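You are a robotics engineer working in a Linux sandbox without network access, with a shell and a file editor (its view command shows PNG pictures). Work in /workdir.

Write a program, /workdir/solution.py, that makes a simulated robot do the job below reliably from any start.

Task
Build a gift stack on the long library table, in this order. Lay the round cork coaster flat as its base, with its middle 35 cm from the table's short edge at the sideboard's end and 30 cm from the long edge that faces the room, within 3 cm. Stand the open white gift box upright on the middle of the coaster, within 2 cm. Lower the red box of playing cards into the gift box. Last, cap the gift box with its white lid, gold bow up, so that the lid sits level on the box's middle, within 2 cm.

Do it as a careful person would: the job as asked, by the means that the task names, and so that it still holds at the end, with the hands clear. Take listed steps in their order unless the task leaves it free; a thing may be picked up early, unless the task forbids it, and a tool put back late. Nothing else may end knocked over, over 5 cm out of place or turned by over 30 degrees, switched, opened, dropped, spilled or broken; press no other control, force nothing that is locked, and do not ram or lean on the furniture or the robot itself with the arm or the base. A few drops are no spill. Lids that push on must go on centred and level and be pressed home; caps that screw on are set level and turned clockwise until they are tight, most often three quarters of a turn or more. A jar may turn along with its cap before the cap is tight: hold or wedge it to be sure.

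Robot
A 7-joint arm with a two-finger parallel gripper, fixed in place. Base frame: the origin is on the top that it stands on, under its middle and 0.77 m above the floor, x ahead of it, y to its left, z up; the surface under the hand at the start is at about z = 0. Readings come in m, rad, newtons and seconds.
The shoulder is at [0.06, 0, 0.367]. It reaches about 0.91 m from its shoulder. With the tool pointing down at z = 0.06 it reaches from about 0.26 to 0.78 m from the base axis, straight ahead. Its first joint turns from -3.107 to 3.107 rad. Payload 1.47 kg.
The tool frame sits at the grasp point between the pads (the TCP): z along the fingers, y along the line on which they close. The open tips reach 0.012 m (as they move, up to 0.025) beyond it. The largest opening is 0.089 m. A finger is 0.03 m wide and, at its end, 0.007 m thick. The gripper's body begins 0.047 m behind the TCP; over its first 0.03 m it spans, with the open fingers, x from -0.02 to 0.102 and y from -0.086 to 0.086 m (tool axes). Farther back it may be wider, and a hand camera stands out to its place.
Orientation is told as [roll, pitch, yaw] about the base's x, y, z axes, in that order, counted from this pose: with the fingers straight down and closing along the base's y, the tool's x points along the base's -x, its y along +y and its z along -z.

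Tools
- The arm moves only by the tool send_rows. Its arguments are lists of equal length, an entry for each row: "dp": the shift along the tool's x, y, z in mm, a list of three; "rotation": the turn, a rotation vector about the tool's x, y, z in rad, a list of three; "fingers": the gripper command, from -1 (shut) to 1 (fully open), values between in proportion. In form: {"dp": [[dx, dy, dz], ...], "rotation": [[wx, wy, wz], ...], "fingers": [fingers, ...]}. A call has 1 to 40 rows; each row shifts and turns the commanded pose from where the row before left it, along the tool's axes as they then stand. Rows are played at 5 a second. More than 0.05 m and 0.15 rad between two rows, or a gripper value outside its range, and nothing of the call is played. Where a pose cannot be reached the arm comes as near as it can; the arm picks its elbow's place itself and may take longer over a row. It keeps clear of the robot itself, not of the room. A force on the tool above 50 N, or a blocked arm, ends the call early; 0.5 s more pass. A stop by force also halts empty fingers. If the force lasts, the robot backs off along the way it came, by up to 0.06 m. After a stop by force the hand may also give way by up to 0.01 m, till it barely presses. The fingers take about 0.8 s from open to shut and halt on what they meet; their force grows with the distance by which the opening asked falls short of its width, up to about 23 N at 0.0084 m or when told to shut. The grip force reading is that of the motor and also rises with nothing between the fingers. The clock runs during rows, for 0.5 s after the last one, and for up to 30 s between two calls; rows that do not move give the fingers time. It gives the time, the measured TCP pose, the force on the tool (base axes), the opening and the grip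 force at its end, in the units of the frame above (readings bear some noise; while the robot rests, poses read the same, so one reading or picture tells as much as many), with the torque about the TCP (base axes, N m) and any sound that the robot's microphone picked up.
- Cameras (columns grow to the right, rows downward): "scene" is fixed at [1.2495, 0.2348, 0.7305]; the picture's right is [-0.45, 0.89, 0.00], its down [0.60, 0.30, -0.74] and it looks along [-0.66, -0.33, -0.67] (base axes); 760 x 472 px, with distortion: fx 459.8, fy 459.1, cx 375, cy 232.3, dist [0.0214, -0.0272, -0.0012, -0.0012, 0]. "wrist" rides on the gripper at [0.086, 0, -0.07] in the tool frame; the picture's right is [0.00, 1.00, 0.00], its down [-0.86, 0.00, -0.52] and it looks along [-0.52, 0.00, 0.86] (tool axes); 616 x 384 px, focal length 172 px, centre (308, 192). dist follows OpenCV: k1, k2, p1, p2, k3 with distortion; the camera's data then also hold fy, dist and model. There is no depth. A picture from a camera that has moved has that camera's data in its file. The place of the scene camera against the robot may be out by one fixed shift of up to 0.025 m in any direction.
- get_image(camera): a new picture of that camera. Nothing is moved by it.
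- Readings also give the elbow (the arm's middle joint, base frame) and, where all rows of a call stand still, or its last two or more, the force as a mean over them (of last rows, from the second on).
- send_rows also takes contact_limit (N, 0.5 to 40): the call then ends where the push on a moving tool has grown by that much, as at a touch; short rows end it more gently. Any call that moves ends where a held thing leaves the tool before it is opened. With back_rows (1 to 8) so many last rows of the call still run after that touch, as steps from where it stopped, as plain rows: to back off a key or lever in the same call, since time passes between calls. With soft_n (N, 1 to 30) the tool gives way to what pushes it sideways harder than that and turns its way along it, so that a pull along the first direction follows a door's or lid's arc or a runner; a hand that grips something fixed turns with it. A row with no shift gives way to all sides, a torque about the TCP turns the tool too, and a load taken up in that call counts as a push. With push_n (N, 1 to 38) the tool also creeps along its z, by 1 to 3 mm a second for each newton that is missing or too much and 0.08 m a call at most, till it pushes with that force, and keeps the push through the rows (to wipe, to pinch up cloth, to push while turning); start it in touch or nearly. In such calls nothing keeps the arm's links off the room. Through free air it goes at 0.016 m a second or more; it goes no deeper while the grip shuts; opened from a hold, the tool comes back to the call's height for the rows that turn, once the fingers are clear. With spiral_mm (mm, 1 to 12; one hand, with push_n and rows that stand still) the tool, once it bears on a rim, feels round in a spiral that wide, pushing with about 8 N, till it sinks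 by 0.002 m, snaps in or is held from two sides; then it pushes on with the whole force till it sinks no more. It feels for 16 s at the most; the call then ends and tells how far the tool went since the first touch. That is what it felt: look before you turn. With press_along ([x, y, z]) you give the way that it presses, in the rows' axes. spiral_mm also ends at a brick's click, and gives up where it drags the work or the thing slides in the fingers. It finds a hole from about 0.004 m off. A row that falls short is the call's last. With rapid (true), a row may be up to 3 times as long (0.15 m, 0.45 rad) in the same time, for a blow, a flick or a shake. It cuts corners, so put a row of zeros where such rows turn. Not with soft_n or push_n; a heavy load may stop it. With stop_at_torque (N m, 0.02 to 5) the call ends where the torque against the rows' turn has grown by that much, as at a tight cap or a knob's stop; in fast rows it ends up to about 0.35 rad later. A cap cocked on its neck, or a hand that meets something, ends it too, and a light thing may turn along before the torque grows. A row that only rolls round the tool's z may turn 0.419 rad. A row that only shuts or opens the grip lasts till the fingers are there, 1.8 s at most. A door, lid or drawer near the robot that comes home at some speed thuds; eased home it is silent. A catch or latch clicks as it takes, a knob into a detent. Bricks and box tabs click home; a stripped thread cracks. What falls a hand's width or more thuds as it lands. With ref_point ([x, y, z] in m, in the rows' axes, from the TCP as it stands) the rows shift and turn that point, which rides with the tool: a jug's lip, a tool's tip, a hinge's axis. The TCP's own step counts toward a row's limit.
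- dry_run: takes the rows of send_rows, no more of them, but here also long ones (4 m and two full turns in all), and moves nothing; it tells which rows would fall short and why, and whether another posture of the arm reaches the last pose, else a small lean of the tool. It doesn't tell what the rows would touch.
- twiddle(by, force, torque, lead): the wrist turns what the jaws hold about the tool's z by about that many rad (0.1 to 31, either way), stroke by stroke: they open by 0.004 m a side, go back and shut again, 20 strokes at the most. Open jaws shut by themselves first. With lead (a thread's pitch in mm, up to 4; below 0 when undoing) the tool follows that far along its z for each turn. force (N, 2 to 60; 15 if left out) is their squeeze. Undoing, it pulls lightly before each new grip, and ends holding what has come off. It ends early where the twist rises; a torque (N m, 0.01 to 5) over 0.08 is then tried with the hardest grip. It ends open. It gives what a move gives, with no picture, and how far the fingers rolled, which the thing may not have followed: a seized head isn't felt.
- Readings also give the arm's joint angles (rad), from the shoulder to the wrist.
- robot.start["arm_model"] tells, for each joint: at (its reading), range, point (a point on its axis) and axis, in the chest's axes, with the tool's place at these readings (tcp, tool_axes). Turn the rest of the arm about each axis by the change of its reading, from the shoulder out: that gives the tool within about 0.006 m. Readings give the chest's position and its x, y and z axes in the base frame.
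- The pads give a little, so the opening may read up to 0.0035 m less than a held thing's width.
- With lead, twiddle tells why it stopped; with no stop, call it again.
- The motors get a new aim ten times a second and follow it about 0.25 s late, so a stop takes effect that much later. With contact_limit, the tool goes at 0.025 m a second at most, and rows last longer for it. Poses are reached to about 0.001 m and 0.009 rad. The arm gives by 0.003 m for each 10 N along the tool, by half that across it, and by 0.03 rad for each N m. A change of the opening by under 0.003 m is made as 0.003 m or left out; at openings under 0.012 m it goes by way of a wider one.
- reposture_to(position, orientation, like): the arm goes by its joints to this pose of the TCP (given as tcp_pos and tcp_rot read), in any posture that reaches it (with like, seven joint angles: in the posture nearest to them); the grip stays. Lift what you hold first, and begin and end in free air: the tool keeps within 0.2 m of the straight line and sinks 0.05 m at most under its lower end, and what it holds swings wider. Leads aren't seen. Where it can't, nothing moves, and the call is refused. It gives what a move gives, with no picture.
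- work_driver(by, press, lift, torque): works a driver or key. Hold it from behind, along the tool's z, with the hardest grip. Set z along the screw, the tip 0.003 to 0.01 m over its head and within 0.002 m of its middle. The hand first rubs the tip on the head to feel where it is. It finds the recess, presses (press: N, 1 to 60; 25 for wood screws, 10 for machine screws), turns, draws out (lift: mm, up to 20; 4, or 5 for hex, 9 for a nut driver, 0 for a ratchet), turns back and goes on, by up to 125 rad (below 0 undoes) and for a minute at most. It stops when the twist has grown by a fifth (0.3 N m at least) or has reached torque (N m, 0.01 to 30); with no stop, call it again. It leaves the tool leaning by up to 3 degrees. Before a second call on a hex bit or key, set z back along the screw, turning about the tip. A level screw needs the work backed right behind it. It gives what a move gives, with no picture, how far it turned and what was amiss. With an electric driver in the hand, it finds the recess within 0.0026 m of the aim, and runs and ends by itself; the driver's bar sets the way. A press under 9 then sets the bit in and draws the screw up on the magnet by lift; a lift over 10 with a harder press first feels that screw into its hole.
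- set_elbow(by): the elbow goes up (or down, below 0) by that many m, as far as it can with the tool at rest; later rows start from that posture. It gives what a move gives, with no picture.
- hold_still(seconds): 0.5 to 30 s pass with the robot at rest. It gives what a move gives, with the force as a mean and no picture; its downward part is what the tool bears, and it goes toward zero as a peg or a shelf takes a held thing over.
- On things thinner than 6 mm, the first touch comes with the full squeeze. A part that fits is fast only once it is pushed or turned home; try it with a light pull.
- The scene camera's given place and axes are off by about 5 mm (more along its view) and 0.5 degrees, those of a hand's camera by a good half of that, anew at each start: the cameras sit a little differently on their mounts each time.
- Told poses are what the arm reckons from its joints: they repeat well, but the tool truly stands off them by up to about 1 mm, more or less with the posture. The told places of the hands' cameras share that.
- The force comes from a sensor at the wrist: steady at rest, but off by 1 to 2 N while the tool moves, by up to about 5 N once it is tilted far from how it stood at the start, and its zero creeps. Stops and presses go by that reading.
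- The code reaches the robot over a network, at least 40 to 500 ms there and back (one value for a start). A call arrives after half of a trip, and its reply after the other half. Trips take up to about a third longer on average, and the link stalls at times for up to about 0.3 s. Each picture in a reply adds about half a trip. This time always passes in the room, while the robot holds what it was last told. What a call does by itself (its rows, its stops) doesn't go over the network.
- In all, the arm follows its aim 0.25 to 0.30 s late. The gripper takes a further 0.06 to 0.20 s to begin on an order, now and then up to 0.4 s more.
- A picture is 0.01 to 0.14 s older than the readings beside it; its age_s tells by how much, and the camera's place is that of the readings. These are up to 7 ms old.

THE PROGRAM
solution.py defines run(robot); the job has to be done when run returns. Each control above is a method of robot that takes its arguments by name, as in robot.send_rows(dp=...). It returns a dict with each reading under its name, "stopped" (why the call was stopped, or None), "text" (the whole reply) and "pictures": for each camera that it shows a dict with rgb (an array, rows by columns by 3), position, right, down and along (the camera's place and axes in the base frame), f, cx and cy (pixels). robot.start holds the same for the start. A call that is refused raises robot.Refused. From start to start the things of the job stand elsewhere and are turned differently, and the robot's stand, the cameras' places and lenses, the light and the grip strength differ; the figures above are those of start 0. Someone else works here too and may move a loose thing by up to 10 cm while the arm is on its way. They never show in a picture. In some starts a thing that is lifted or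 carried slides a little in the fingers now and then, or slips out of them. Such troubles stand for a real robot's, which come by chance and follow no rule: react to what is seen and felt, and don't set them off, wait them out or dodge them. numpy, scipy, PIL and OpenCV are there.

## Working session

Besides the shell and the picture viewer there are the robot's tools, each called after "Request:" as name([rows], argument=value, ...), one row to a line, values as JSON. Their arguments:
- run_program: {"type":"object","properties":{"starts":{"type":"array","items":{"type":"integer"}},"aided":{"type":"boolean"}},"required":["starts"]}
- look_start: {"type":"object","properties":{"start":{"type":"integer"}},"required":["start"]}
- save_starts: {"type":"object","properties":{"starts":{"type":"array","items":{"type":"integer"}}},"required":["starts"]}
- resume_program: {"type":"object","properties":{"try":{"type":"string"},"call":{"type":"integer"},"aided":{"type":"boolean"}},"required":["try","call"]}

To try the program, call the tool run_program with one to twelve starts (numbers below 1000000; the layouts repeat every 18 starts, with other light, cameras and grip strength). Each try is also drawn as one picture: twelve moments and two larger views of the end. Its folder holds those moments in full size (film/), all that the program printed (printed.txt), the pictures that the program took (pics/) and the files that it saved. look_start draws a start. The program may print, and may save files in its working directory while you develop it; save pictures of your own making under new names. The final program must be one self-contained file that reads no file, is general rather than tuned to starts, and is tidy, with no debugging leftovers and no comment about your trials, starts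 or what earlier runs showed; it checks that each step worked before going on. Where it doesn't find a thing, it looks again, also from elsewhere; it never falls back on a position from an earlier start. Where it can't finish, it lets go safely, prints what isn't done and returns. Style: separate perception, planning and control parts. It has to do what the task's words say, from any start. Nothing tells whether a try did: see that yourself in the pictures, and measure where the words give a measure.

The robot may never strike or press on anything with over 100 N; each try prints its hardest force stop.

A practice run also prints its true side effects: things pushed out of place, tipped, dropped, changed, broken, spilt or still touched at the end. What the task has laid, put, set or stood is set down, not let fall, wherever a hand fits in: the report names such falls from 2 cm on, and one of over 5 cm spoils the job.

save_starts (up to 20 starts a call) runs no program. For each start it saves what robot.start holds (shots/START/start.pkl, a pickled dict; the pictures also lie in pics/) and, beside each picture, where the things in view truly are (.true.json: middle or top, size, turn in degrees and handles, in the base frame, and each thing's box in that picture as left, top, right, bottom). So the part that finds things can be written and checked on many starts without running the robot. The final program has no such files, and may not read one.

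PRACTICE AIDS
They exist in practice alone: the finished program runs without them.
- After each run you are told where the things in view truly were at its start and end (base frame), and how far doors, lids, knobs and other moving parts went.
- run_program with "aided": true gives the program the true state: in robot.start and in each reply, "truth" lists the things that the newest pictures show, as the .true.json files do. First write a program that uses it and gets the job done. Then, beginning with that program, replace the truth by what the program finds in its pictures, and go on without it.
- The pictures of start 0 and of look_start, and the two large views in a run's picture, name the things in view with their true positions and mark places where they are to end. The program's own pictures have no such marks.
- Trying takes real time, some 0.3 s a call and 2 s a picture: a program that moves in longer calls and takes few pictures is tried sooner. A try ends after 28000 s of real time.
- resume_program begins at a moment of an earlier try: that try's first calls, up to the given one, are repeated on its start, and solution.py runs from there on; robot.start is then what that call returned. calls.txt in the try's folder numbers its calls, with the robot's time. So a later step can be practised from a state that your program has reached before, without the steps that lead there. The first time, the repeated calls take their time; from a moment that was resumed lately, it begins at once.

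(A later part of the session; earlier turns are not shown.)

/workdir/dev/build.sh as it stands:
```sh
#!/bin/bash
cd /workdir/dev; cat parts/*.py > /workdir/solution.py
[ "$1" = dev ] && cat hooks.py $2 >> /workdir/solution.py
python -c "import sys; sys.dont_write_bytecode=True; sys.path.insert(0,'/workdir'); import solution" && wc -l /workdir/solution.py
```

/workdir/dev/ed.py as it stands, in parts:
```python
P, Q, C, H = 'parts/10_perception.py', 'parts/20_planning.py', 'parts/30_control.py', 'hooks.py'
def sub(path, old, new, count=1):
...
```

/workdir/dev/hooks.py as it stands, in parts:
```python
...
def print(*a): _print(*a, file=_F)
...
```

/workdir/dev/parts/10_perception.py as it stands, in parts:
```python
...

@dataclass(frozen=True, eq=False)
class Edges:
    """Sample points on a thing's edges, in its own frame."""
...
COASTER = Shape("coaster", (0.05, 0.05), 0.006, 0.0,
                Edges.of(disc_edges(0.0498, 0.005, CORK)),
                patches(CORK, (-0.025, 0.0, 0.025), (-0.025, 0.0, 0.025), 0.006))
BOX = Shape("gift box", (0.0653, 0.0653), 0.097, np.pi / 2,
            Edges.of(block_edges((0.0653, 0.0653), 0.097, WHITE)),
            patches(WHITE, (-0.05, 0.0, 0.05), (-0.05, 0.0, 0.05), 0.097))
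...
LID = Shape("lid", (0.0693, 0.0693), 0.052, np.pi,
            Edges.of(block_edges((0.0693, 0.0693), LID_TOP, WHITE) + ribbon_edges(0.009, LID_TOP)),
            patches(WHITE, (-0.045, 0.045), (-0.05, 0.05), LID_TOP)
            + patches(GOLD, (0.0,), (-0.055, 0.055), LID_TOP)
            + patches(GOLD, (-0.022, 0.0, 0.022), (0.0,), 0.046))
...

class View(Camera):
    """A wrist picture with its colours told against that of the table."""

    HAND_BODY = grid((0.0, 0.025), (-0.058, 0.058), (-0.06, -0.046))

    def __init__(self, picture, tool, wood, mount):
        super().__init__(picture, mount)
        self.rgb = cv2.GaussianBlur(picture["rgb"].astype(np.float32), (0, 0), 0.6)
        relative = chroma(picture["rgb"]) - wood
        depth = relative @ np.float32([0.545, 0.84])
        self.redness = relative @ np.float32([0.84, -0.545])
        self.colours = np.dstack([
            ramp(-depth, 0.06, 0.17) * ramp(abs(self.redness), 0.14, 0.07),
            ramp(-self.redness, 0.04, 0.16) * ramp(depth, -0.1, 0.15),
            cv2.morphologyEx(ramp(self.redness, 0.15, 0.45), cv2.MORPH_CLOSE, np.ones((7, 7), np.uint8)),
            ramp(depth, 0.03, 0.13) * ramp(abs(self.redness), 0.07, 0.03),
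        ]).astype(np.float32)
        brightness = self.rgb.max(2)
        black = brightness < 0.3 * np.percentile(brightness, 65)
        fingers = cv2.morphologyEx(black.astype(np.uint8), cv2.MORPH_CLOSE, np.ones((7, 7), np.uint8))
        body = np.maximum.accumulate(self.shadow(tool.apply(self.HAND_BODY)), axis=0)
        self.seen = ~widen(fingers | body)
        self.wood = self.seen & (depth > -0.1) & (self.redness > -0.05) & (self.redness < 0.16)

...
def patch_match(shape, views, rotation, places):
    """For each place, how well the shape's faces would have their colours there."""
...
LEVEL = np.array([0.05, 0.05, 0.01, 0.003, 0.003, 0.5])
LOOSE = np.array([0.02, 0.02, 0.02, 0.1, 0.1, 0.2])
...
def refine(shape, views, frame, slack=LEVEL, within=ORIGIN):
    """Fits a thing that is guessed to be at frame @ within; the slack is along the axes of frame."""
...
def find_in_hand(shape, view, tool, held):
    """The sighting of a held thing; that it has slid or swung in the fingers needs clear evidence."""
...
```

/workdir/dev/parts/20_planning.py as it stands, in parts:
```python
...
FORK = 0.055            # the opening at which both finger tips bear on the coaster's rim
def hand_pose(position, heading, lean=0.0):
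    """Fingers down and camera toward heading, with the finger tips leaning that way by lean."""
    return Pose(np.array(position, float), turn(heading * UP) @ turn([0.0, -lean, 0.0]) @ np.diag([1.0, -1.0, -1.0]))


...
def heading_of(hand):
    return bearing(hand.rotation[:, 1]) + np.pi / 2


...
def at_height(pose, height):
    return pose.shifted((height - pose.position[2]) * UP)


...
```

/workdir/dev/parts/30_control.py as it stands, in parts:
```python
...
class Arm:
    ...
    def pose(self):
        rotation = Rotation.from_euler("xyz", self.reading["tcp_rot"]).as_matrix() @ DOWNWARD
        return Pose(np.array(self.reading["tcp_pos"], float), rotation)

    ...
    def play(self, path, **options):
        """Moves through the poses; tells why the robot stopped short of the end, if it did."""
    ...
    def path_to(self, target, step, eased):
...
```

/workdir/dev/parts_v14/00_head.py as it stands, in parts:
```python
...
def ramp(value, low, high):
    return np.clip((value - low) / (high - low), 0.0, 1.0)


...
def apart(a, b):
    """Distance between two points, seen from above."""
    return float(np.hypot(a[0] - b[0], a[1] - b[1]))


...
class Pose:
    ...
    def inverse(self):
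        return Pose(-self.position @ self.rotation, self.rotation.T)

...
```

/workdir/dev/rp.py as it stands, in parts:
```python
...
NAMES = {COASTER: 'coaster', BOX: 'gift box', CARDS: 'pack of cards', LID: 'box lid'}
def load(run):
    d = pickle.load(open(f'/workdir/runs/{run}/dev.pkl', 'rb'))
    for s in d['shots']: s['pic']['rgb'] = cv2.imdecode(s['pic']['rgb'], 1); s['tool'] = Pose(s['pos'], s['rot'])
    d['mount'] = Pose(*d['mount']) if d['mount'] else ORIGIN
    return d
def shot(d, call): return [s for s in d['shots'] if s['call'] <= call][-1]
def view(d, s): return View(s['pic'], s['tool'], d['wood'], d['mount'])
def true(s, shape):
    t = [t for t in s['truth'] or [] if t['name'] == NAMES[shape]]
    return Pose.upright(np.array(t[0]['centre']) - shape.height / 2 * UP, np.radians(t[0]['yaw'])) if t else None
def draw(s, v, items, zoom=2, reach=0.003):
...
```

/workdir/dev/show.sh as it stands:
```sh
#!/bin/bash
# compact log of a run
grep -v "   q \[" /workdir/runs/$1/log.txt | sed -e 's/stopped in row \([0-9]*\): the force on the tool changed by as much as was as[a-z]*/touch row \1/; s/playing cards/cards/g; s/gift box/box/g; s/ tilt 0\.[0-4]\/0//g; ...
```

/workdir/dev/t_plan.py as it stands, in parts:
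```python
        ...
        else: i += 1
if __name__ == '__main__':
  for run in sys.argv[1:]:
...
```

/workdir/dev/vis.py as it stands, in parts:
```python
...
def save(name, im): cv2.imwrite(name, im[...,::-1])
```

View /workdir/runs/015_start40/film.png

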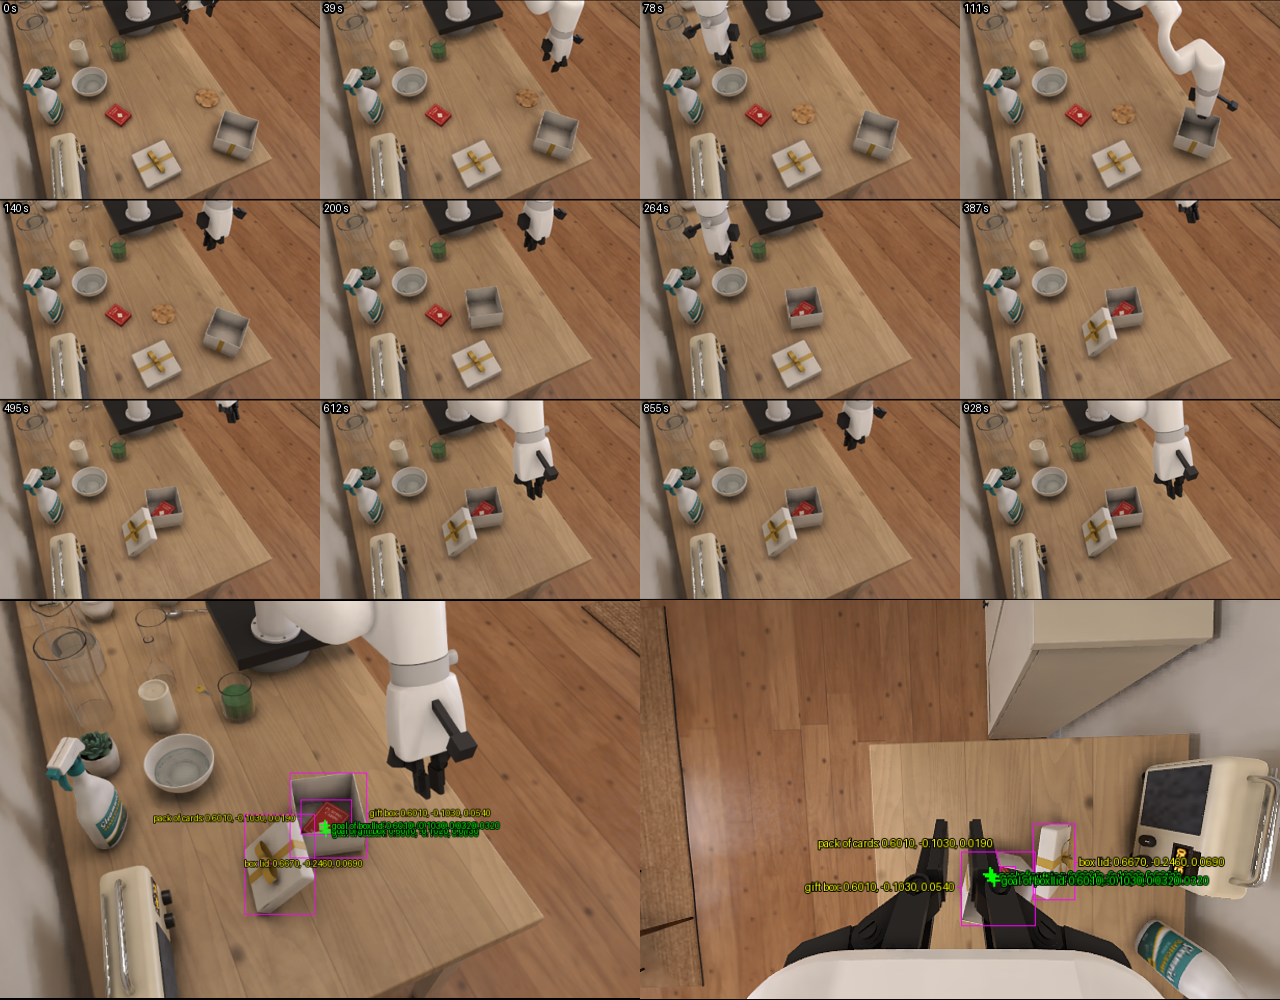

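```bash
cd /workdir/dev; ./show.sh 015_start44 170 | sed -n 5,24p; echo ...; ./show.sh 015_start38 170 | grep -n -B4 "Setback" | sed -n 1,22p; echo ...;  ./show.sh 015_start37 190 | sed -n 1,18p; echo ...; ./show.sh 015_start43 190 | grep -B4 -A1 Setback
```

```text
[83s #23] SURVEY box err [2. -1.6 -0.5] -0.7d | lid err [0. -2.2 0.] -1.0d | pack of cards err [-0.3 1.2 -0.5] -0.1d | coaster err [0.1 0.5 -0.] 0.0d | inside False goal 
[83s #23] plan push cost 8.58 at [407.1 -129.5 23.8] twist -0.43 lean 0.00 open 55 to [487.7 -210.1 23.8]
[95s #25] follow coaster err [-0.8 -0.8 0.] 0.0d 
[101s #27] follow coaster err [-0.5 -1.4 0.] 0.0d 
[135s #39] SURVEY box err [1.8 -1.9 -0.5] -0.8d | lid err [0.1 -2.2 0.] -1.0d | pack of cards err [-0. 1.1 -0.5] -0.4d | coaster err [-1. -0.4 -0.] 0.0d | inside False go
[135s #39] plan push cost 1.41 at [508.4 -317.7 23.8] twist -1.22 lean 0.00 open 55 to [539.4 -204.1 23.8]
[149s #41] follow coaster err [-0.9 -0.3 0.] 0.0d 
[156s #43] follow coaster err [-1. 0.1 0.] 0.0d 
[192s #55] SURVEY box err [2. -1.8 -0.5] -0.8d | lid err [0.3 -2.3 0.] -1.0d | pack of cards err [-0.1 0.8 -0.5] -0.4d | coaster err [0.3 -0.5 -0.] 0.0d | inside False go
[192s #55] plan grasp box cost 0.01 at [756.9 83.3 89.] twist 0.27 lean 0.00 open 40 
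[192s #55] plan onto coaster cost 0.22 at [585.2 -94.3 95.] twist -0.35 lean 0.00 open 40 
[192s #55] plan grasp box cost 0.01 at [756.9 83.3 89.] twist 0.27 lean 0.00 open 40 
[202s #57] follow box err [0.3 -1. -0.5] -0.6d 
[206s #59] follow box err [0.1 -1.1 -0.5] -0.5d 
[214s #64] hold box err [-0.2 -0.8 -0.6] 0.1d in hand [-0.5 65.2 90.3] gap 0.0027
[214s #64] plan onto coaster cost 0.22 at [586.1 -94. 96.8] twist -0.34 lean -0.00 open 40 
Setback: it is not clear how the box sits in the fingers.
[233s #70] stop touch row 30 z 0.0891 F [0.4, -0.4, 0.0] M [0.04, 0.02, 0.0] gap 0.0027
[259s #80] SURVEY box err [2.5 -1.5 -0.5] -0.9d | lid err [0.5 -2.2 -0.] -1.0d | pack of cards err [-0.2 1.1 -0.5] -0.4d | coaster err [0.5 -0.4 0.] 0.0d | inside False g
[259s #80] plan grasp box cost 0.01 at [758.5 81. 89.] twist 0.25 lean 0.00 open 40 
...
18-[144s #50] follow pack of cards err [-3.2 0.1 -0.5] -0.4d 
19-[150s #52] follow pack of cards err [-2. -0.7 -0.5] -0.2d 
20-[158s #57] hold pack of cards err [-1.4 -0.4 -2.2] -0.6d in hand [-1.6 1. 28.2] gap 0.0661
21-[164s #59] stop z 0.1501 F [0.1, 0.3, -1.2] M [-0.04, 0.02, 0.01] gap 0.0661 ['out of reach, approached as far as the arm can: row 17 (row 17: the arm is stretched; short
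22:Setback: the arm fell short of its aim.
--
26-[215s #75] follow pack of cards err [-3.3 0.2 -0.5] 0.2d 
27-[221s #77] follow pack of cards err [-2.2 -0.3 -0.5] 0.3d 
28-[229s #82] hold pack of cards err [-1.7 -1.2 -1.8] 0.1d tilt 0.7/0 in hand [-0.1 1. 28.] gap 0.0661
29-[235s #84] stop z 0.1502 F [-0.1, 0.0, -1.4] M [0.01, -0.02, 0.01] gap 0.0661 ['out of reach, approached as far as the arm can: row 16 (row 16: the arm is stretched; shor
30:Setback: the arm fell short of its aim.
--
34-[284s #100] follow pack of cards err [-3. 0.1 -0.5] 0.0d 
35-[291s #102] follow pack of cards err [-2.4 -0.3 -0.5] 0.3d 
36-[299s #107] hold pack of cards err [-2.2 -1. -0.9] 0.0d in hand [0.2 1.2 28.4] gap 0.0661
37-[305s #109] stop z 0.1501 F [0.2, 0.3, -1.5] M [-0.04, 0.01, 0.0] gap 0.0661 ['out of reach, approached as far as the arm can: row 16 (row 16: the arm is stretched; short
38:Setback: the arm fell short of its aim.
--
42-[355s #125] follow pack of cards err [-2.2 0. -0.5] -0.1d 
43-[361s #127] follow pack of cards err [-1.6 -0.8 -0.5] 0.2d 
44-[369s #132] hold pack of cards err [-1.7 -1.4 -1.5] -0.6d tilt 0.6/0 in hand [0.5 1. 28.4] gap 0.0661
45-[376s #134] stop z 0.1520 F [-0.1, 0.1, -1.2] M [0.0, -0.03, 0.0] gap 0.0661 ['out of reach, approached as far as the arm can: row 17 (row 17: the arm is stretched; short
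...
[24s #7] SURVEY box err [1.6 -1.5 -0.5] -0.4d | lid err [1.4 -1.6 -0.] -0.6d | pack of cards err [0.5 -0.4 -0.5] -0.5d | coaster err [1.4 -0. -0.] 0.0d | inside False goal [2.5 -5. 0.] shots
[24s #7] plan push cost 0.95 at [328.9 111.2 23.8] twist -1.26 lean 0.00 open 55 to [516. -111.5 23.8]
[40s #9] follow coaster err [1. -0.7 -0.] 0.0d 
[46s #11] follow coaster err [0.4 0.1 -0.] 0.0d 
[50s #13] stop touch row 10 z 0.0275 F [-0.2, -0.3, 4.3] M [0.0, 0.15, 0.04] gap 0.0557
[52s #14] stop touch row 7 z 0.0277 F [0.2, -1.0, 1.8] M [0.08, 0.04, 0.02] gap 0.055
Setback: the coaster met something on its way.
[76s #23] SURVEY box err [2. -1.3 -0.5] -0.1d | lid err [1.7 -1.7 0.] -0.6d | pack of cards err [0.8 -0.3 -0.5] -0.3d | coaster err [2.8 -0.3 0.] 0.0d | inside False goal [2.5 -5. 0.] shots 
[76s #23] plan push cost 3.93 at [261.5 95.1 27.3] twist -1.15 lean -0.30 open 55 to [514.9 -122.6 27.3]
[87s #25] follow coaster err [0.2 -1. 0.] 0.0d 
[93s #27] follow coaster err [0. -0.6 -0.] 0.0d 
[106s #30] stop touch row 39 z 0.0298 F [-0.5, -1.2, 0.0] M [0.19, -0.07, -0.05] gap 0.0547
Setback: the coaster met something on its way.
[128s #39] SURVEY box err [1.8 -1.5 -0.5] -0.1d | lid err [1.6 -1.8 -0.] -0.5d | pack of cards err [1. -0.4 -0.5] -0.6d | coaster err [1.7 -0.5 0.] 0.0d | inside False goal [2.5 -5. 0.] shot
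[128s #39] plan push cost 0.74 at [384.6 -14. 23.8] twist -0.66 lean 0.00 open 55 to [509. -118.5 23.8]
[139s #41] follow coaster err [0.9 -0.7 0.] 0.0d 
[145s #43] follow coaster err [0.7 -0. 0.] 0.0d 
[179s #55] SURVEY box err [2. -1.3 -0.5] -0.0d | lid err [1.3 -1.9 -0.] -0.5d | pack of cards err [0.9 -0.3 -0.5] -0.3d | coaster err [1.3 -0.5 -0.] 0.0d | inside False goal [2.5 -5. 0.] sho
...
[41s #9] follow coaster err [0.1 0.7 0.] 0.0d 
[47s #11] follow coaster err [1. 0.5 -0.] 0.0d 
[52s #13] stop touch row 10 z 0.0279 F [-0.3, -0.7, 2.0] M [0.02, 0.05, 0.0] gap 0.0554
[54s #14] stop touch row 7 z 0.0281 F [0.3, 0.4, 0.7] M [-0.02, 0.05, -0.01] gap 0.0554
Setback: the coaster met something on its way.
[77s #23] SURVEY box err [-1.1 1.4 -0.5] 0.2d | lid err [0.2 1.8 0.] 0.0d | pack of cards err [1.2 0.1 -0.5] 0.2d | coaster err [-1.9 -1.4 -0.] 0.0d | inside False goal [-2.6 0. -0.] shots 8
--
[167s #55] lowered box above -0.4
[190s #65] SURVEY box err [-1.1 1. -0.5] 0.7d | lid err [-0.1 1.8 0.] 0.0d | pack of cards err [0.6 0.3 -0.5] 0.1d | coaster err [-0.1 0.5 0.] 0.0d | inside False goal [-2.6 0. -0.] shots 20
[190s #65] plan grasp pack of cards cost 2.98 at [609.6 -425.7 26.] twist 1.71 lean 0.00 open 89 
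[198s #66] stop z 0.2318 F [0.3, 0.1, -0.5] M [-0.02, 0.05, 0.0] gap 0.0885 ['out of reach, approached as far as the arm can: row 13 (row 13: joint 1 at its end (1 is at the shoulder); short
Setback: the arm fell short of its aim.
[223s #75] SURVEY box err [-1.2 1.1 -0.5] 0.7d | lid err [0.2 1.8 0.] -0.1d | pack of cards err [0.9 0.2 -0.5] -0.2d | coaster err [-0.1 0.5 0.] 0.0d | inside False goal [-2.6 0. -0.] shots 
```

```bash
cd /workdir/dev; grep -E "#(8|10|12|13|14|15|29|30)\]" ../runs/015_start37/log.txt | cut -c1-200; sed -n 11,16p ../runs/015_start37/calls.txt | cut -c1-260; cat > v1.py <<'EOF'
from rp import *
d = load('015_start37'); s = shot(d, 11); v = view(d, s); a = draw(s, v, [(COASTER, true(s, COASTER))], zoom=1)
d = load('015_start44'); ims = [a]
for c in (64, 67):
    s = shot(d, c); v = view(d, s); t = true(s, BOX); r = find_in_hand(BOX, v, s['tool'], s['tool'].inverse() @ t)
    print(c, s['call'], r.fit, r.shown, (r.pose.position - t.position) * 1000, patch_match(BOX, [v], r.pose.rotation, r.pose.position[None]))
    ims.append(draw(s, v, [(BOX, t)], zoom=1))
ims.append((np.dstack([v.colours[..., 0]] * 3) * 255).astype(np.uint8))
save('v1.png', np.vstack([np.hstack(ims[:2]), np.hstack(ims[2:])]))
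EOF
cat vis.py; python v1.py
```

```text
[40s #8]    q [-2.25, 0.49, 2.6, 2.81, -0.34, 0.79, 1.52] [328.9 111.3 210. ] twist -1.26 lean -0.00 gap 0.055
[46s #10]    q [-2.15, -0.18, 2.68, 2.85, 0.51, 0.15, 0.9] [328.9 111.1  73.1] twist -1.27 lean 0.00 gap 0.055
[47s #12]    q [-2.15, -0.17, 2.69, 2.85, 0.51, 0.15, 0.9] [328.1 111.7  73. ] twist -1.27 lean 0.00 gap 0.055
[50s #13]    q [-2.32, -0.42, 2.96, 2.71, 1.14, 0.08, 0.39] [327.7 111.6  27.5] twist -1.27 lean 0.00 gap 0.0557
[50s #13]   stop stopped in row 10: the force on the tool changed by as much as was ask z 0.0275 F [-0.2, -0.3, 4.3] M [0.0, 0.15, 0.04] gap 0.0557 []
[52s #14]    q [-2.25, -0.44, 2.82, 2.67, 1.21, 0.14, 0.26] [343.6  92.2  27.7] twist -1.19 lean 0.00 gap 0.055
[52s #14]   stop stopped in row 7: the force on the tool changed by as much as was aske z 0.0277 F [0.2, -1.0, 1.8] M [0.08, 0.04, 0.02] gap 0.055 []
[53s #15]    q [-2.14, -0.41, 2.74, 2.7, 1.18, 0.17, 0.32] [339.3  96.8  36.7] twist -1.21 lean 0.00 gap 0.055
[97s #29]    q [-0.3, 0.37, 0.57, 2.9, 0.49, 0.11, 0.48] [257.8  95.   27.4] twist -1.16 lean -0.30 gap 0.0547
[106s #30]    q [-0.31, 0.48, 0.16, 2.46, 0.19, 0.48, 0.37] [397.2 -25.1  29.8] twist -0.64 lean -0.30 gap 0.0547
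[106s #30]   stop stopped in row 39: the force on the tool changed by as much as was ask z 0.0298 F [-0.5, -1.2, 0.0] M [0.19, -0.07, -0.05] gap 0.0547 []
11 45.9 s get_image
12 47.1 s send_rows
13 49.9 s send_rows
14 51.9 s send_rows
15 53.3 s send_rows
16 56.4 s send_rows
import numpy as np, cv2, pickle
def project(pic, P):
    P = np.atleast_2d(P) - pic['position']
    z = P @ pic['along']; x = P @ pic['right'] / z; y = P @ pic['down'] / z
    if 'dist' in pic:
        k1,k2,p1,p2,k3 = pic['dist']; r2 = x*x+y*y; g = 1+k1*r2+k2*r2**2+k3*r2**3
        x, y = x*g+2*p1*x*y+p2*(r2+2*x*x), y*g+p1*(r2+2*y*y)+2*p2*x*y
    return np.stack([pic['cx']+pic['f']*x, pic['cy']+pic.get('fy',pic['f'])*y], -1)
def plane(pic, o, u, v, ur, vr, res):
    U, V = np.meshgrid(np.arange(*ur, res), np.arange(*vr, res))
    P = o + U[...,None]*u + V[...,None]*v
    uv = project(pic, P.reshape(-1,3)).reshape(*U.shape,2).astype(np.float32)
    return cv2.remap(pic['rgb'], uv[...,0], uv[...,1], cv2.INTER_CUBIC)
def save(name, im): cv2.imwrite(name, im[...,::-1])
64 64 0.8461538461538461 0.65 [ 0.  -1.1 -0.6] [0.9]
67 67 0.46153846153846156 0.65 [-0.5 -1.1 -0.9] [0.9]
```

View /workdir/dev/v1.png

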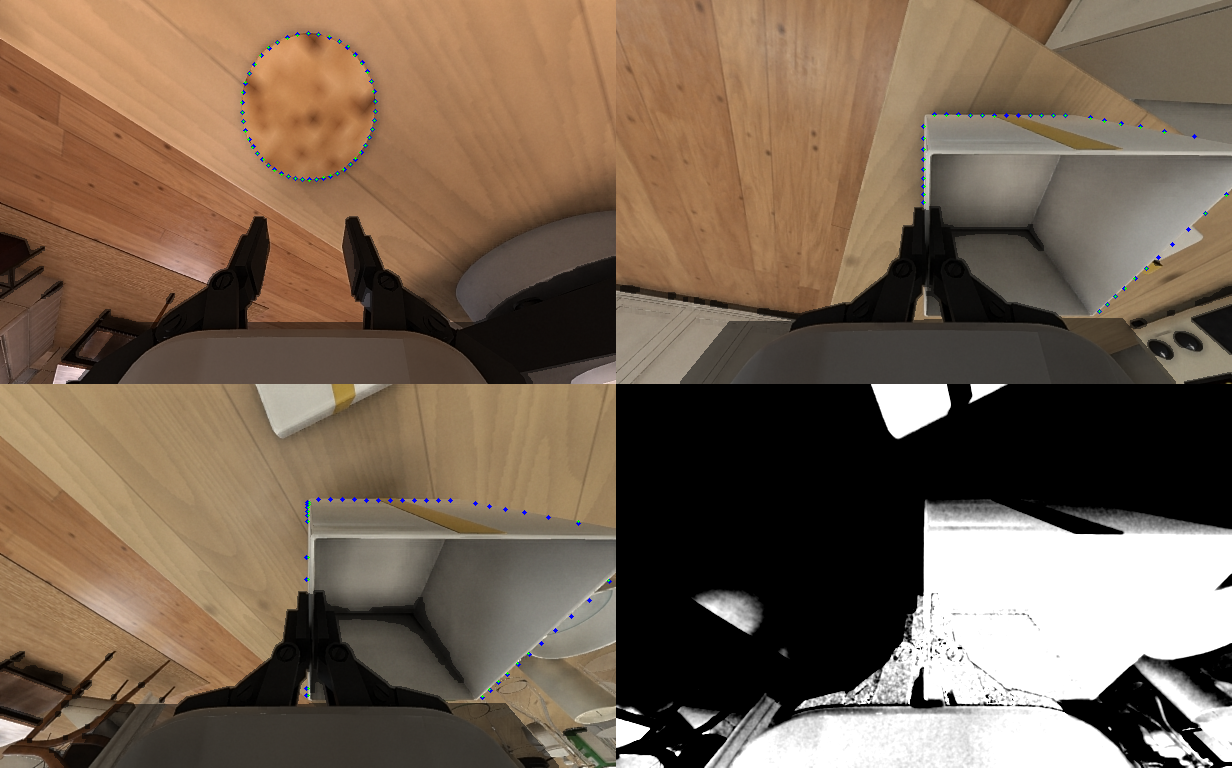

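```bash
cd /workdir/dev; grep -E "#(8|10|13|14|65|66)\]    q" ../runs/015_start43/log.txt | cut -c1-200; grep -E "#(59|61|63|66)\]    q" ../runs/015_start43/log.txt | cut -c1-200; cat > x_desc.py <<'EOF'
def experiment(job):
    arm = job.arm; arm.opening = FORK; top = arm.pose
    top = hand_pose(top.position, heading_of(top))
    for z in (0.05, 0.04, 0.032, 0.028, 0.026, 0.0238, 0.022, 0.02):
        t = at_height(top, z); st = arm.play(arm.path_to(t, 0.005, False) + [t] * 3, contact_limit=4)
        e = Rotation.from_matrix(arm.pose.rotation @ t.rotation.T).as_rotvec()
        print('z', z, (arm.pose.position - t.position) * 1000, 'rot err mrad', e * 1000, arm.reading['force'], arm.reading['moment'], st and st[:40])
    print(pickle_model(job))
def pickle_model(job): return {k: v for k, v in job.arm.robot.start.items() if k == 'arm_model'}
EOF
./build.sh dev x_desc.py; python -c "
import pickle; s=pickle.load(open('/workdir/shots/0/start.pkl','rb')); print(s['arm_model'])"
```

```text
[41s #8]    q [-0.52, -0.32, 0.74, 2.66, 0.31, 0.75, 0.77] [393.7  65.9 210. ] twist -1.01 lean -0.00 gap 0.0554
[47s #10]    q [-0.46, 0.3, 0.53, 2.66, -0.6, 0.27, 1.46] [395.9  67.8  72.7] twist -1.02 lean -0.00 gap 0.0554
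[52s #13]    q [-0.22, 0.47, 0.25, 2.59, -0.85, 0.15, 1.66] [397.7  67.5  27.9] twist -1.01 lean 0.00 gap 0.0554
[54s #14]    q [-0.3, 0.49, 0.28, 2.55, -0.81, 0.18, 1.56] [415.9  47.5  28.1] twist -0.94 lean 0.00 gap 0.0554
[198s #66]    q [-3.06, -1.33, 1.59, 1.15, 1.34, 1.65, -2.2] [ 612.  -360.2  231.8] twist 1.71 lean -0.00 gap 0.0885
[174s #59]    q [-1.29, -0.29, 0.98, 2.3, 0.46, 0.55, -0.33] [ 559.3 -139.3  360.2] twist -0.00 lean 0.50 gap 0.014
[180s #61]    q [-2.94, -0.6, 1.9, 1.56, 0.57, 1.4, 1.13] [ 478.6 -368.9  360.2] twist -1.50 lean -0.00 gap 0.014
[198s #66]    q [-3.06, -1.33, 1.59, 1.15, 1.34, 1.65, -2.2] [ 612.  -360.2  231.8] twist 1.71 lean -0.00 gap 0.0885
1369 /workdir/solution.py
{'at': [-0.78383, -0.21694, 0.12235, 2.11935, 0.02845, 1.23779, 2.4679], 'range': [[-3.05433, 3.05433], [-2.02458, 2.05949], [-3.05433, 3.05433], [-0.05236, 3.15905], [-3.05433, 3.05433], [-1.65806, 3.10669], [-3.05433, 3.05433]], 'point': [[0.06, 0.0, 0.0], [0.06, 0.0, 0.0], [0.0153, 0.0445, 0.2862], [0.0559, 0.0131, 0.2974], [0.3301, -0.2028, 0.2586], [0.3301, -0.2028, 0.2586], [0.3895, -0.2502, 0.1616]], 'axis': [[0.0, 0.0, 1.0], [0.706, 0.7082, 0.0], [-0.1524, 0.1519, 0.9766], [0.6163, 0.7871, -0.0263], [0.7388, -0.5894, -0.3269], [0.6238, 0.7816, 0.0007], [0.0004, 0.0006, -1.0]], 'slides': [False, False, False, False, False, False, False], 'tcp': [0.3896, -0.2501, 0.0118], 'tool_axes': [[-1.0, -0.0002, -0.0004], [-0.0002, 1.0, 0.0006], [0.0004, 0.0006, -1.0]]}
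```

Request:
resume_program(try="015_start37", call=12, aided=true)

```text
start 37: the program ran to its end; ended at 58 s after 9 calls; force stops 0; side effects: coaster is still touched; picture: runs/016_start37/film.png
truly, at the start (base frame, m): coaster middle [0.373, 0.057, 0.003], turned -177.0 degrees; left part of the library table top [0.62, -0.25, 0.0], turned 0.0 degrees; gift box middle [0.716, 0.069, 0.049], turned -59.0 degrees; pack of cards middle [0.433, -0.353, 0.01], turned 19.0 degrees; box lid middle [0.736, -0.325, 0.026], turned 163.0 degrees
truly, at the end (base frame, m): coaster middle [0.294, 0.068, 0.003], turned -177.0 degrees; left part of the library table top [0.62, -0.25, 0.0], turned 0.0 degrees; gift box middle [0.716, 0.069, 0.049], turned -59.0 degrees; pack of cards middle [0.433, -0.353, 0.01], turned 19.0 degrees; box lid middle [0.736, -0.325, 0.026], turned 163.0 degrees; jar candle middle [0.15, -0.21, 0.045], turned 180.0 degrees
truly, parts that move: spray bottle trigger turns from 0 (shut) to 20 (open) degrees: -0 at the start, -0 to -0 on the way, -0 at the end; radio tuning knob turns from 0 (shut) to 270 (open) degrees: 0 at the start, 0 to 0 on the way, 0 at the end; radio volume knob turns from 0 (shut) to 270 (open) degrees: 0 at the start, 0 to 0 on the way, 0 at the end
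```

```bash
cd /workdir/dev; grep "^z" ../runs/016_start37/log.txt | cut -c1-200; python - <<'EOF'
from rp import *
for run in ('015_start37', '015_start43'):
    d = load(run)
    for s in d['shots'][:9]:
        print(run, s['call'], [t['centre'] for t in s['truth'] if t['name'] == 'coaster'])
EOF
```

```text
z 0.05 [ 0.2 -0.4  0. ] rot err mrad [-6.   4.1 -1. ] [-0.1, -0.5, -0.1] [0.08, -0.01, 0.0] None
z 0.04 [-0.2  0.5 -0.2] rot err mrad [ 0.4 -3.6 -0. ] [-0.2, -0.7, -0.3] [0.11, -0.03, 0.01] None
z 0.032 [ 0.2 -0.1  0.2] rot err mrad [ 0.4 -3.6 -0. ] [0.0, -0.7, -0.2] [0.12, 0.01, 0.0] None
z 0.028 [ 0.2 -0.2  0.3] rot err mrad [ 6.7  2.9 -1. ] [-0.3, -0.7, -0.1] [0.1, -0.04, 0.0] None
z 0.026 [ 0.1 -1.   2. ] rot err mrad [ 5.1  1.7 -1. ] [-0.1, -1.3, 1.0] [0.05, 0.02, 0.01] stopped in row 2: the force on the tool 
z 0.0238 [ 0.1 -0.8  4.2] rot err mrad [ 3.8  3.2 -1. ] [-0.2, -0.5, 2.4] [-0.02, 0.04, 0.0] stopped in row 2: the force on the tool 
z 0.022 [ 0.1 -0.8  6. ] rot err mrad [ 3.8  3.2 -1. ] [0.2, -1.2, 3.2] [0.1, 0.1, -0.02] stopped in row 2: the force on the tool 
z 0.02 [ 0.  -1.1  7.6] rot err mrad [ 0.5  5.6 -3. ] [-0.4, -0.4, 3.4] [-0.04, 0.0, -0.01] stopped in row 2: the force on the tool 
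015_start37 2 [[0.373, 0.057, 0.003]]
015_start37 4 [[0.373, 0.057, 0.003]]
015_start37 7 [[0.373, 0.057, 0.003]]
015_start37 9 [[0.373, 0.057, 0.003]]
015_start37 11 [[0.373, 0.057, 0.003]]
015_start37 18 [[0.307, 0.054, 0.003]]
015_start37 20 [[0.307, 0.054, 0.003]]
015_start37 23 [[0.307, 0.054, 0.003]]
015_start37 25 [[0.307, 0.054, 0.003]]
015_start43 2 [[0.445, 0.015, 0.003]]
015_start43 4 [[0.445, 0.015, 0.003]]
015_start43 7 [[0.445, 0.015, 0.003]]
015_start43 9 [[0.445, 0.015, 0.003]]
015_start43 11 [[0.445, 0.015, 0.003]]
015_start43 18 [[0.394, 0.079, 0.003]]
015_start43 20 [[0.394, 0.079, 0.003]]
015_start43 23 [[0.394, 0.079, 0.003]]
015_start43 25 [[0.394, 0.079, 0.003]]
```

```bash
cd /workdir/dev; ./show.sh 015_start44 150 | sed -n 1,4p; for s in 36 37 39 41 42 43; do echo "== $s"; ./show.sh 015_start$s 135 | grep -E "plan grasp (lid|pack)|parking|hooked|lowered|left the|UNSEEN" | sed -e 's/pack of //'; done
```

```text
[24s #7] SURVEY box err [1.8 -1.9 -0.5] -0.6d | lid err [0.7 -2.5 0.] -1.1d | pack of cards err [0. 0.9 -0.5] -0.5d | coaster err [-0.3 -0.2 -0.] 0.0d
[24s #7] plan push cost 0.46 at [395.8 -14.4 23.8] twist -0.66 lean 0.00 open 55 to [511.2 -112.6 23.8]
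[40s #9] follow coaster err [-0.8 -1.7 0.] 0.0d 
[47s #11] follow coaster err [-0.9 -1.7 0.] 0.0d 
== 36
[120s #39] lowered box above 0.2
[145s #49] plan grasp cards cost 0.39 at [479.1 -231.8 26.] twist -1.58 lean 0.00 open 89 
[195s #68] lowered cards above -0.7
[222s #78] plan grasp lid cost 3.33 at [730.6 -354.4 59.9] twist -0.55 lean 0.36 open 70 askew 0.60
[246s #86] stop stopped in row 6: the held thing left the tool; the commanded pose is z 0.0856 F [0.2, 0.4, 1.4] M [0.0, 0.08, -0.02] g
Setback: a move was stopped: stopped in row 6: the held thing left the tool; the commanded pose is now the measured one.
[271s #96] plan grasp lid cost 2.28 at [727. -357.8 59.9] twist -0.51 lean 0.36 open 46 
[320s #119] hooked True
[323s #120] lowered lid above 1.4
== 37
[207s #70] lowered box above 0.2
[231s #80] plan grasp cards cost 7.11 at [426. -329.6 27.2] twist -0.51 lean 0.60 open 78 blocker pack of cards 
[231s #80] plan grasp cards cost 4.11 at [426. -329.6 27.2] twist -0.51 lean 0.60 open 78 
[231s #80] plan grasp cards cost 4.11 at [426. -329.6 27.2] twist -0.51 lean 0.60 open 78 
[256s #89] plan parking cost 0.42 at [511.5 -355.9 27.9] twist 0.03 lean 0.59 open 89 
[268s #95] lowered cards above -0.2
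[297s #107] plan grasp cards cost 0.00 at [532.6 -371.2 26.] twist 0.02 lean 0.00 open 89 
[341s #125] lowered cards above -0.3
[365s #135] plan grasp lid cost 2.83 at [737.5 -326.5 59.9] twist 0.28 lean 0.36 open 46 
[407s #158] hooked True
[410s #159] lowered lid above 0.3
== 39
[116s #38] lowered box above -0.3
[140s #48] plan grasp cards cost 0.16 at [503.9 -289.4 26.] twist 1.05 lean 0.00 open 89 
[182s #66] lowered cards above -0.2
[208s #76] plan grasp lid cost 0.54 at [799.1 -224.8 59.9] twist 0.10 lean 0.36 open 46 
[252s #97] hooked True
[254s #98] lowered lid above 0.8
== 41
[110s #38] lowered box above 0.4
[134s #48] plan grasp cards cost 6.35 at [473.5 -296.9 27.2] twist -0.90 lean 0.60 open 78 blocker pack of cards 
[134s #48] plan grasp cards cost 3.35 at [473.5 -296.9 27.2] twist -0.90 lean 0.60 open 78 
[134s #48] plan grasp cards cost 3.35 at [473.5 -296.9 27.2] twist -0.90 lean 0.60 open 78 
[161s #57] plan parking cost 0.53 at [550.6 -298.2 26.3] twist 0.04 lean 0.61 open 89 
[178s #63] lowered cards above 1.1
[209s #75] plan grasp cards cost 0.00 at [571.6 -310.1 26.] twist 0.04 lean 0.00 open 89 
[253s #93] lowered cards above 0.5
[279s #103] plan grasp lid cost 0.46 at [732.1 -322.5 59.1] twist 0.81 lean 0.24 open 46 
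[320s #124] hooked True
[323s #125] lowered lid above 1.3
== 42
[122s #39] lowered box above 0.1
[152s #51] plan grasp cards cost 0.24 at [476.6 -190.9 26.] twist -1.19 lean 0.00 open 89 
[202s #69] lowered cards above -1.8
[229s #79] plan grasp lid cost 4.35 at [723.8 -360.6 59.9] twist -0.90 lean 0.36 open 46 
[280s #100] hooked True
[282s #101] lowered lid above 0.1
== 43
[167s #55] lowered box above -0.4
[190s #65] plan grasp cards cost 2.98 at [609.6 -425.7 26.] twist 1.71 lean 0.00 open 89 
[223s #75] plan grasp cards cost 2.73 at [609.9 -425.8 26.] twist 1.70 lean 0.00 open 89 
[268s #93] lowered cards above 0.6
[293s #103] plan grasp lid cost 6.57 at [843.2 -279.4 58.4] twist 0.01 lean 0.90 open 62 blocker lid askew 0.45
[293s #103] plan grasp lid cost 3.57 at [843.2 -279.4 58.4] twist 0.01 lean 0.90 open 62 askew 0.45
[293s #103] plan grasp lid cost 3.57 at [843.2 -279.4 58.4] twist 0.01 lean 0.90 open 62 askew 0.45
[315s #112] plan parking cost 0.96 at [766.7 -23.7 59.1] twist 0.01 lean 0.91 open 40 
[332s #118] lowered lid above 0.7
[357s #128] plan grasp lid cost 0.04 at [777.4 -22. 57.9] twist 0.02 lean 0.12 open 46 
[402s #149] hooked True
[405s #150] lowered lid above 3.2
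```

```bash
cd /workdir/dev; cat > t_white.py <<'EOF'
from rp import *
import rp
from multiprocessing import Pool
src = open('parts/10_perception.py').read()
old = 'ramp(-depth, 0.06, 0.17) * ramp(abs(self.redness), 0.14, 0.07)'
variants = {'old': old, 'a': 'ramp(-depth, 0.02, 0.13) * ramp(abs(self.redness), 0.14, 0.07)', 'b': 'ramp(-depth, 0.0, 0.15) * ramp(abs(self.redness), 0.14, 0.07)', 'c': 'ramp(-depth, 0.01, 0.17) * ramp(abs(self.redness), 0.14, 0.07)'}
V = {}
for k, new in variants.items():
    g = dict(vars(rp)); a = src.index('class View('); b = src.index('@dataclass(frozen=True, eq=False)\nclass Sighting')
    exec(src[a:b].replace(old, new), g); V[k] = g['View']
def work(run):
    d = load(run); res = []
    for s in d['shots'][:45]:
        vs = {k: V[k](s['pic'], s['tool'], d['wood'], d['mount']) for k in V}
        for shape in (BOX, LID):
            t = true(s, shape)
            if t is None or apart(t.position, s['pos']) > 0.1 or s['pos'][2] > 0.3 or [x.get('tilt') for x in s['truth'] if x['name'] == NAMES[shape]][0]: continue
            if shape is BOX and abs(s['gap'] - 0.018) < 0.003: continue
            row = []
            for k in V:
                r = refine(shape, [vs[k]], t, LOOSE if s['gap'] < 0.02 else LEVEL)
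                row.append((r.fit, r.shown, np.linalg.norm(r.pose.position - t.position) * 1000))
            res.append((run, s['call'], shape.name, row))
    return res
if __name__ == '__main__':
    R = sum(Pool(4).map(work, [p.split('/')[-1] for p in sorted(glob.glob('/workdir/runs/015_*'))]), [])
    for name in ('gift box', 'lid'):
        A = np.array([r[3] for r in R if r[2] == name and r[3][0][1] > 0.3])
        for i, k in enumerate(V): print(name, len(A), k, 'fit pct', np.round(np.percentile(A[:, i, 0], [0, 5, 20, 50]), 2).tolist(), 'err', np.percentile(A[:, i, 2], [50, 90, 100]))
EOF
nproc; python t_white.py
```

```text
2
gift box 52 old fit pct [0.0, 0.0, 0.69, 0.9] err [1.6 2.6 3.6]
gift box 52 a fit pct [0.0, 0.0, 0.76, 0.89] err [1.5 2.4 3.9]
gift box 52 b fit pct [0.0, 0.0, 0.75, 0.89] err [1.6 2.6 3.9]
gift box 52 c fit pct [0.0, 0.0, 0.73, 0.9] err [1.6 2.6 3.9]
lid 30 old fit pct [0.78, 0.81, 0.86, 0.92] err [1.5 2.  2.2]
lid 30 a fit pct [0.78, 0.81, 0.86, 0.91] err [1.5 2.2 2.4]
lid 30 b fit pct [0.78, 0.81, 0.86, 0.92] err [1.5 2.2 2.3]
lid 30 c fit pct [0.76, 0.81, 0.87, 0.92] err [1.5 2.1 2.3]
```

```bash
cd /workdir/dev; cat >> t_white.py <<'EOF'
    for r in R:
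        if r[3][0][0] < 0.7: print(r[0], r[1], r[2], [(round(x[0], 2), round(x[1], 2)) for x in r[3]])
EOF
python t_white.py | tail -n +9
```

```text
015_start36 65 gift box [(np.float64(0.0), 0.88), (np.float64(0.0), 0.88), (np.float64(0.0), 0.88), (np.float64(0.0), 0.88)]
015_start37 122 gift box [(np.float64(0.0), 0.87), (np.float64(0.0), 0.87), (np.float64(0.0), 0.87), (np.float64(0.0), 0.87)]
015_start39 63 gift box [(np.float64(0.0), 0.73), (np.float64(0.0), 0.73), (np.float64(0.0), 0.73), (np.float64(0.0), 0.73)]
015_start40 85 gift box [(np.float64(0.0), 0.81), (np.float64(0.0), 0.85), (np.float64(0.0), 0.81), (np.float64(0.0), 0.81)]
015_start41 90 gift box [(np.float64(0.0), 0.75), (np.float64(0.0), 0.75), (np.float64(0.0), 0.75), (np.float64(0.0), 0.75)]
015_start42 66 gift box [(np.float64(0.0), 0.85), (np.float64(0.0), 0.81), (np.float64(0.0), 0.81), (np.float64(0.0), 0.85)]
015_start43 90 gift box [(np.float64(0.0), 0.85), (np.float64(0.0), 0.85), (np.float64(0.0), 0.85), (np.float64(0.0), 0.85)]
015_start44 59 gift box [(np.float64(0.69), 0.9), (np.float64(0.76), 0.9), (np.float64(0.72), 0.9), (np.float64(0.7), 0.9)]
015_start44 84 gift box [(np.float64(0.69), 0.9), (np.float64(0.76), 0.9), (np.float64(0.74), 0.9), (np.float64(0.74), 0.9)]
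015_start44 107 gift box [(np.float64(0.68), 0.93), (np.float64(0.84), 0.93), (np.float64(0.8), 0.93), (np.float64(0.68), 0.93)]
015_start44 109 gift box [(np.float64(0.67), 0.9), (np.float64(0.72), 0.9), (np.float64(0.72), 0.9), (np.float64(0.72), 0.9)]
```

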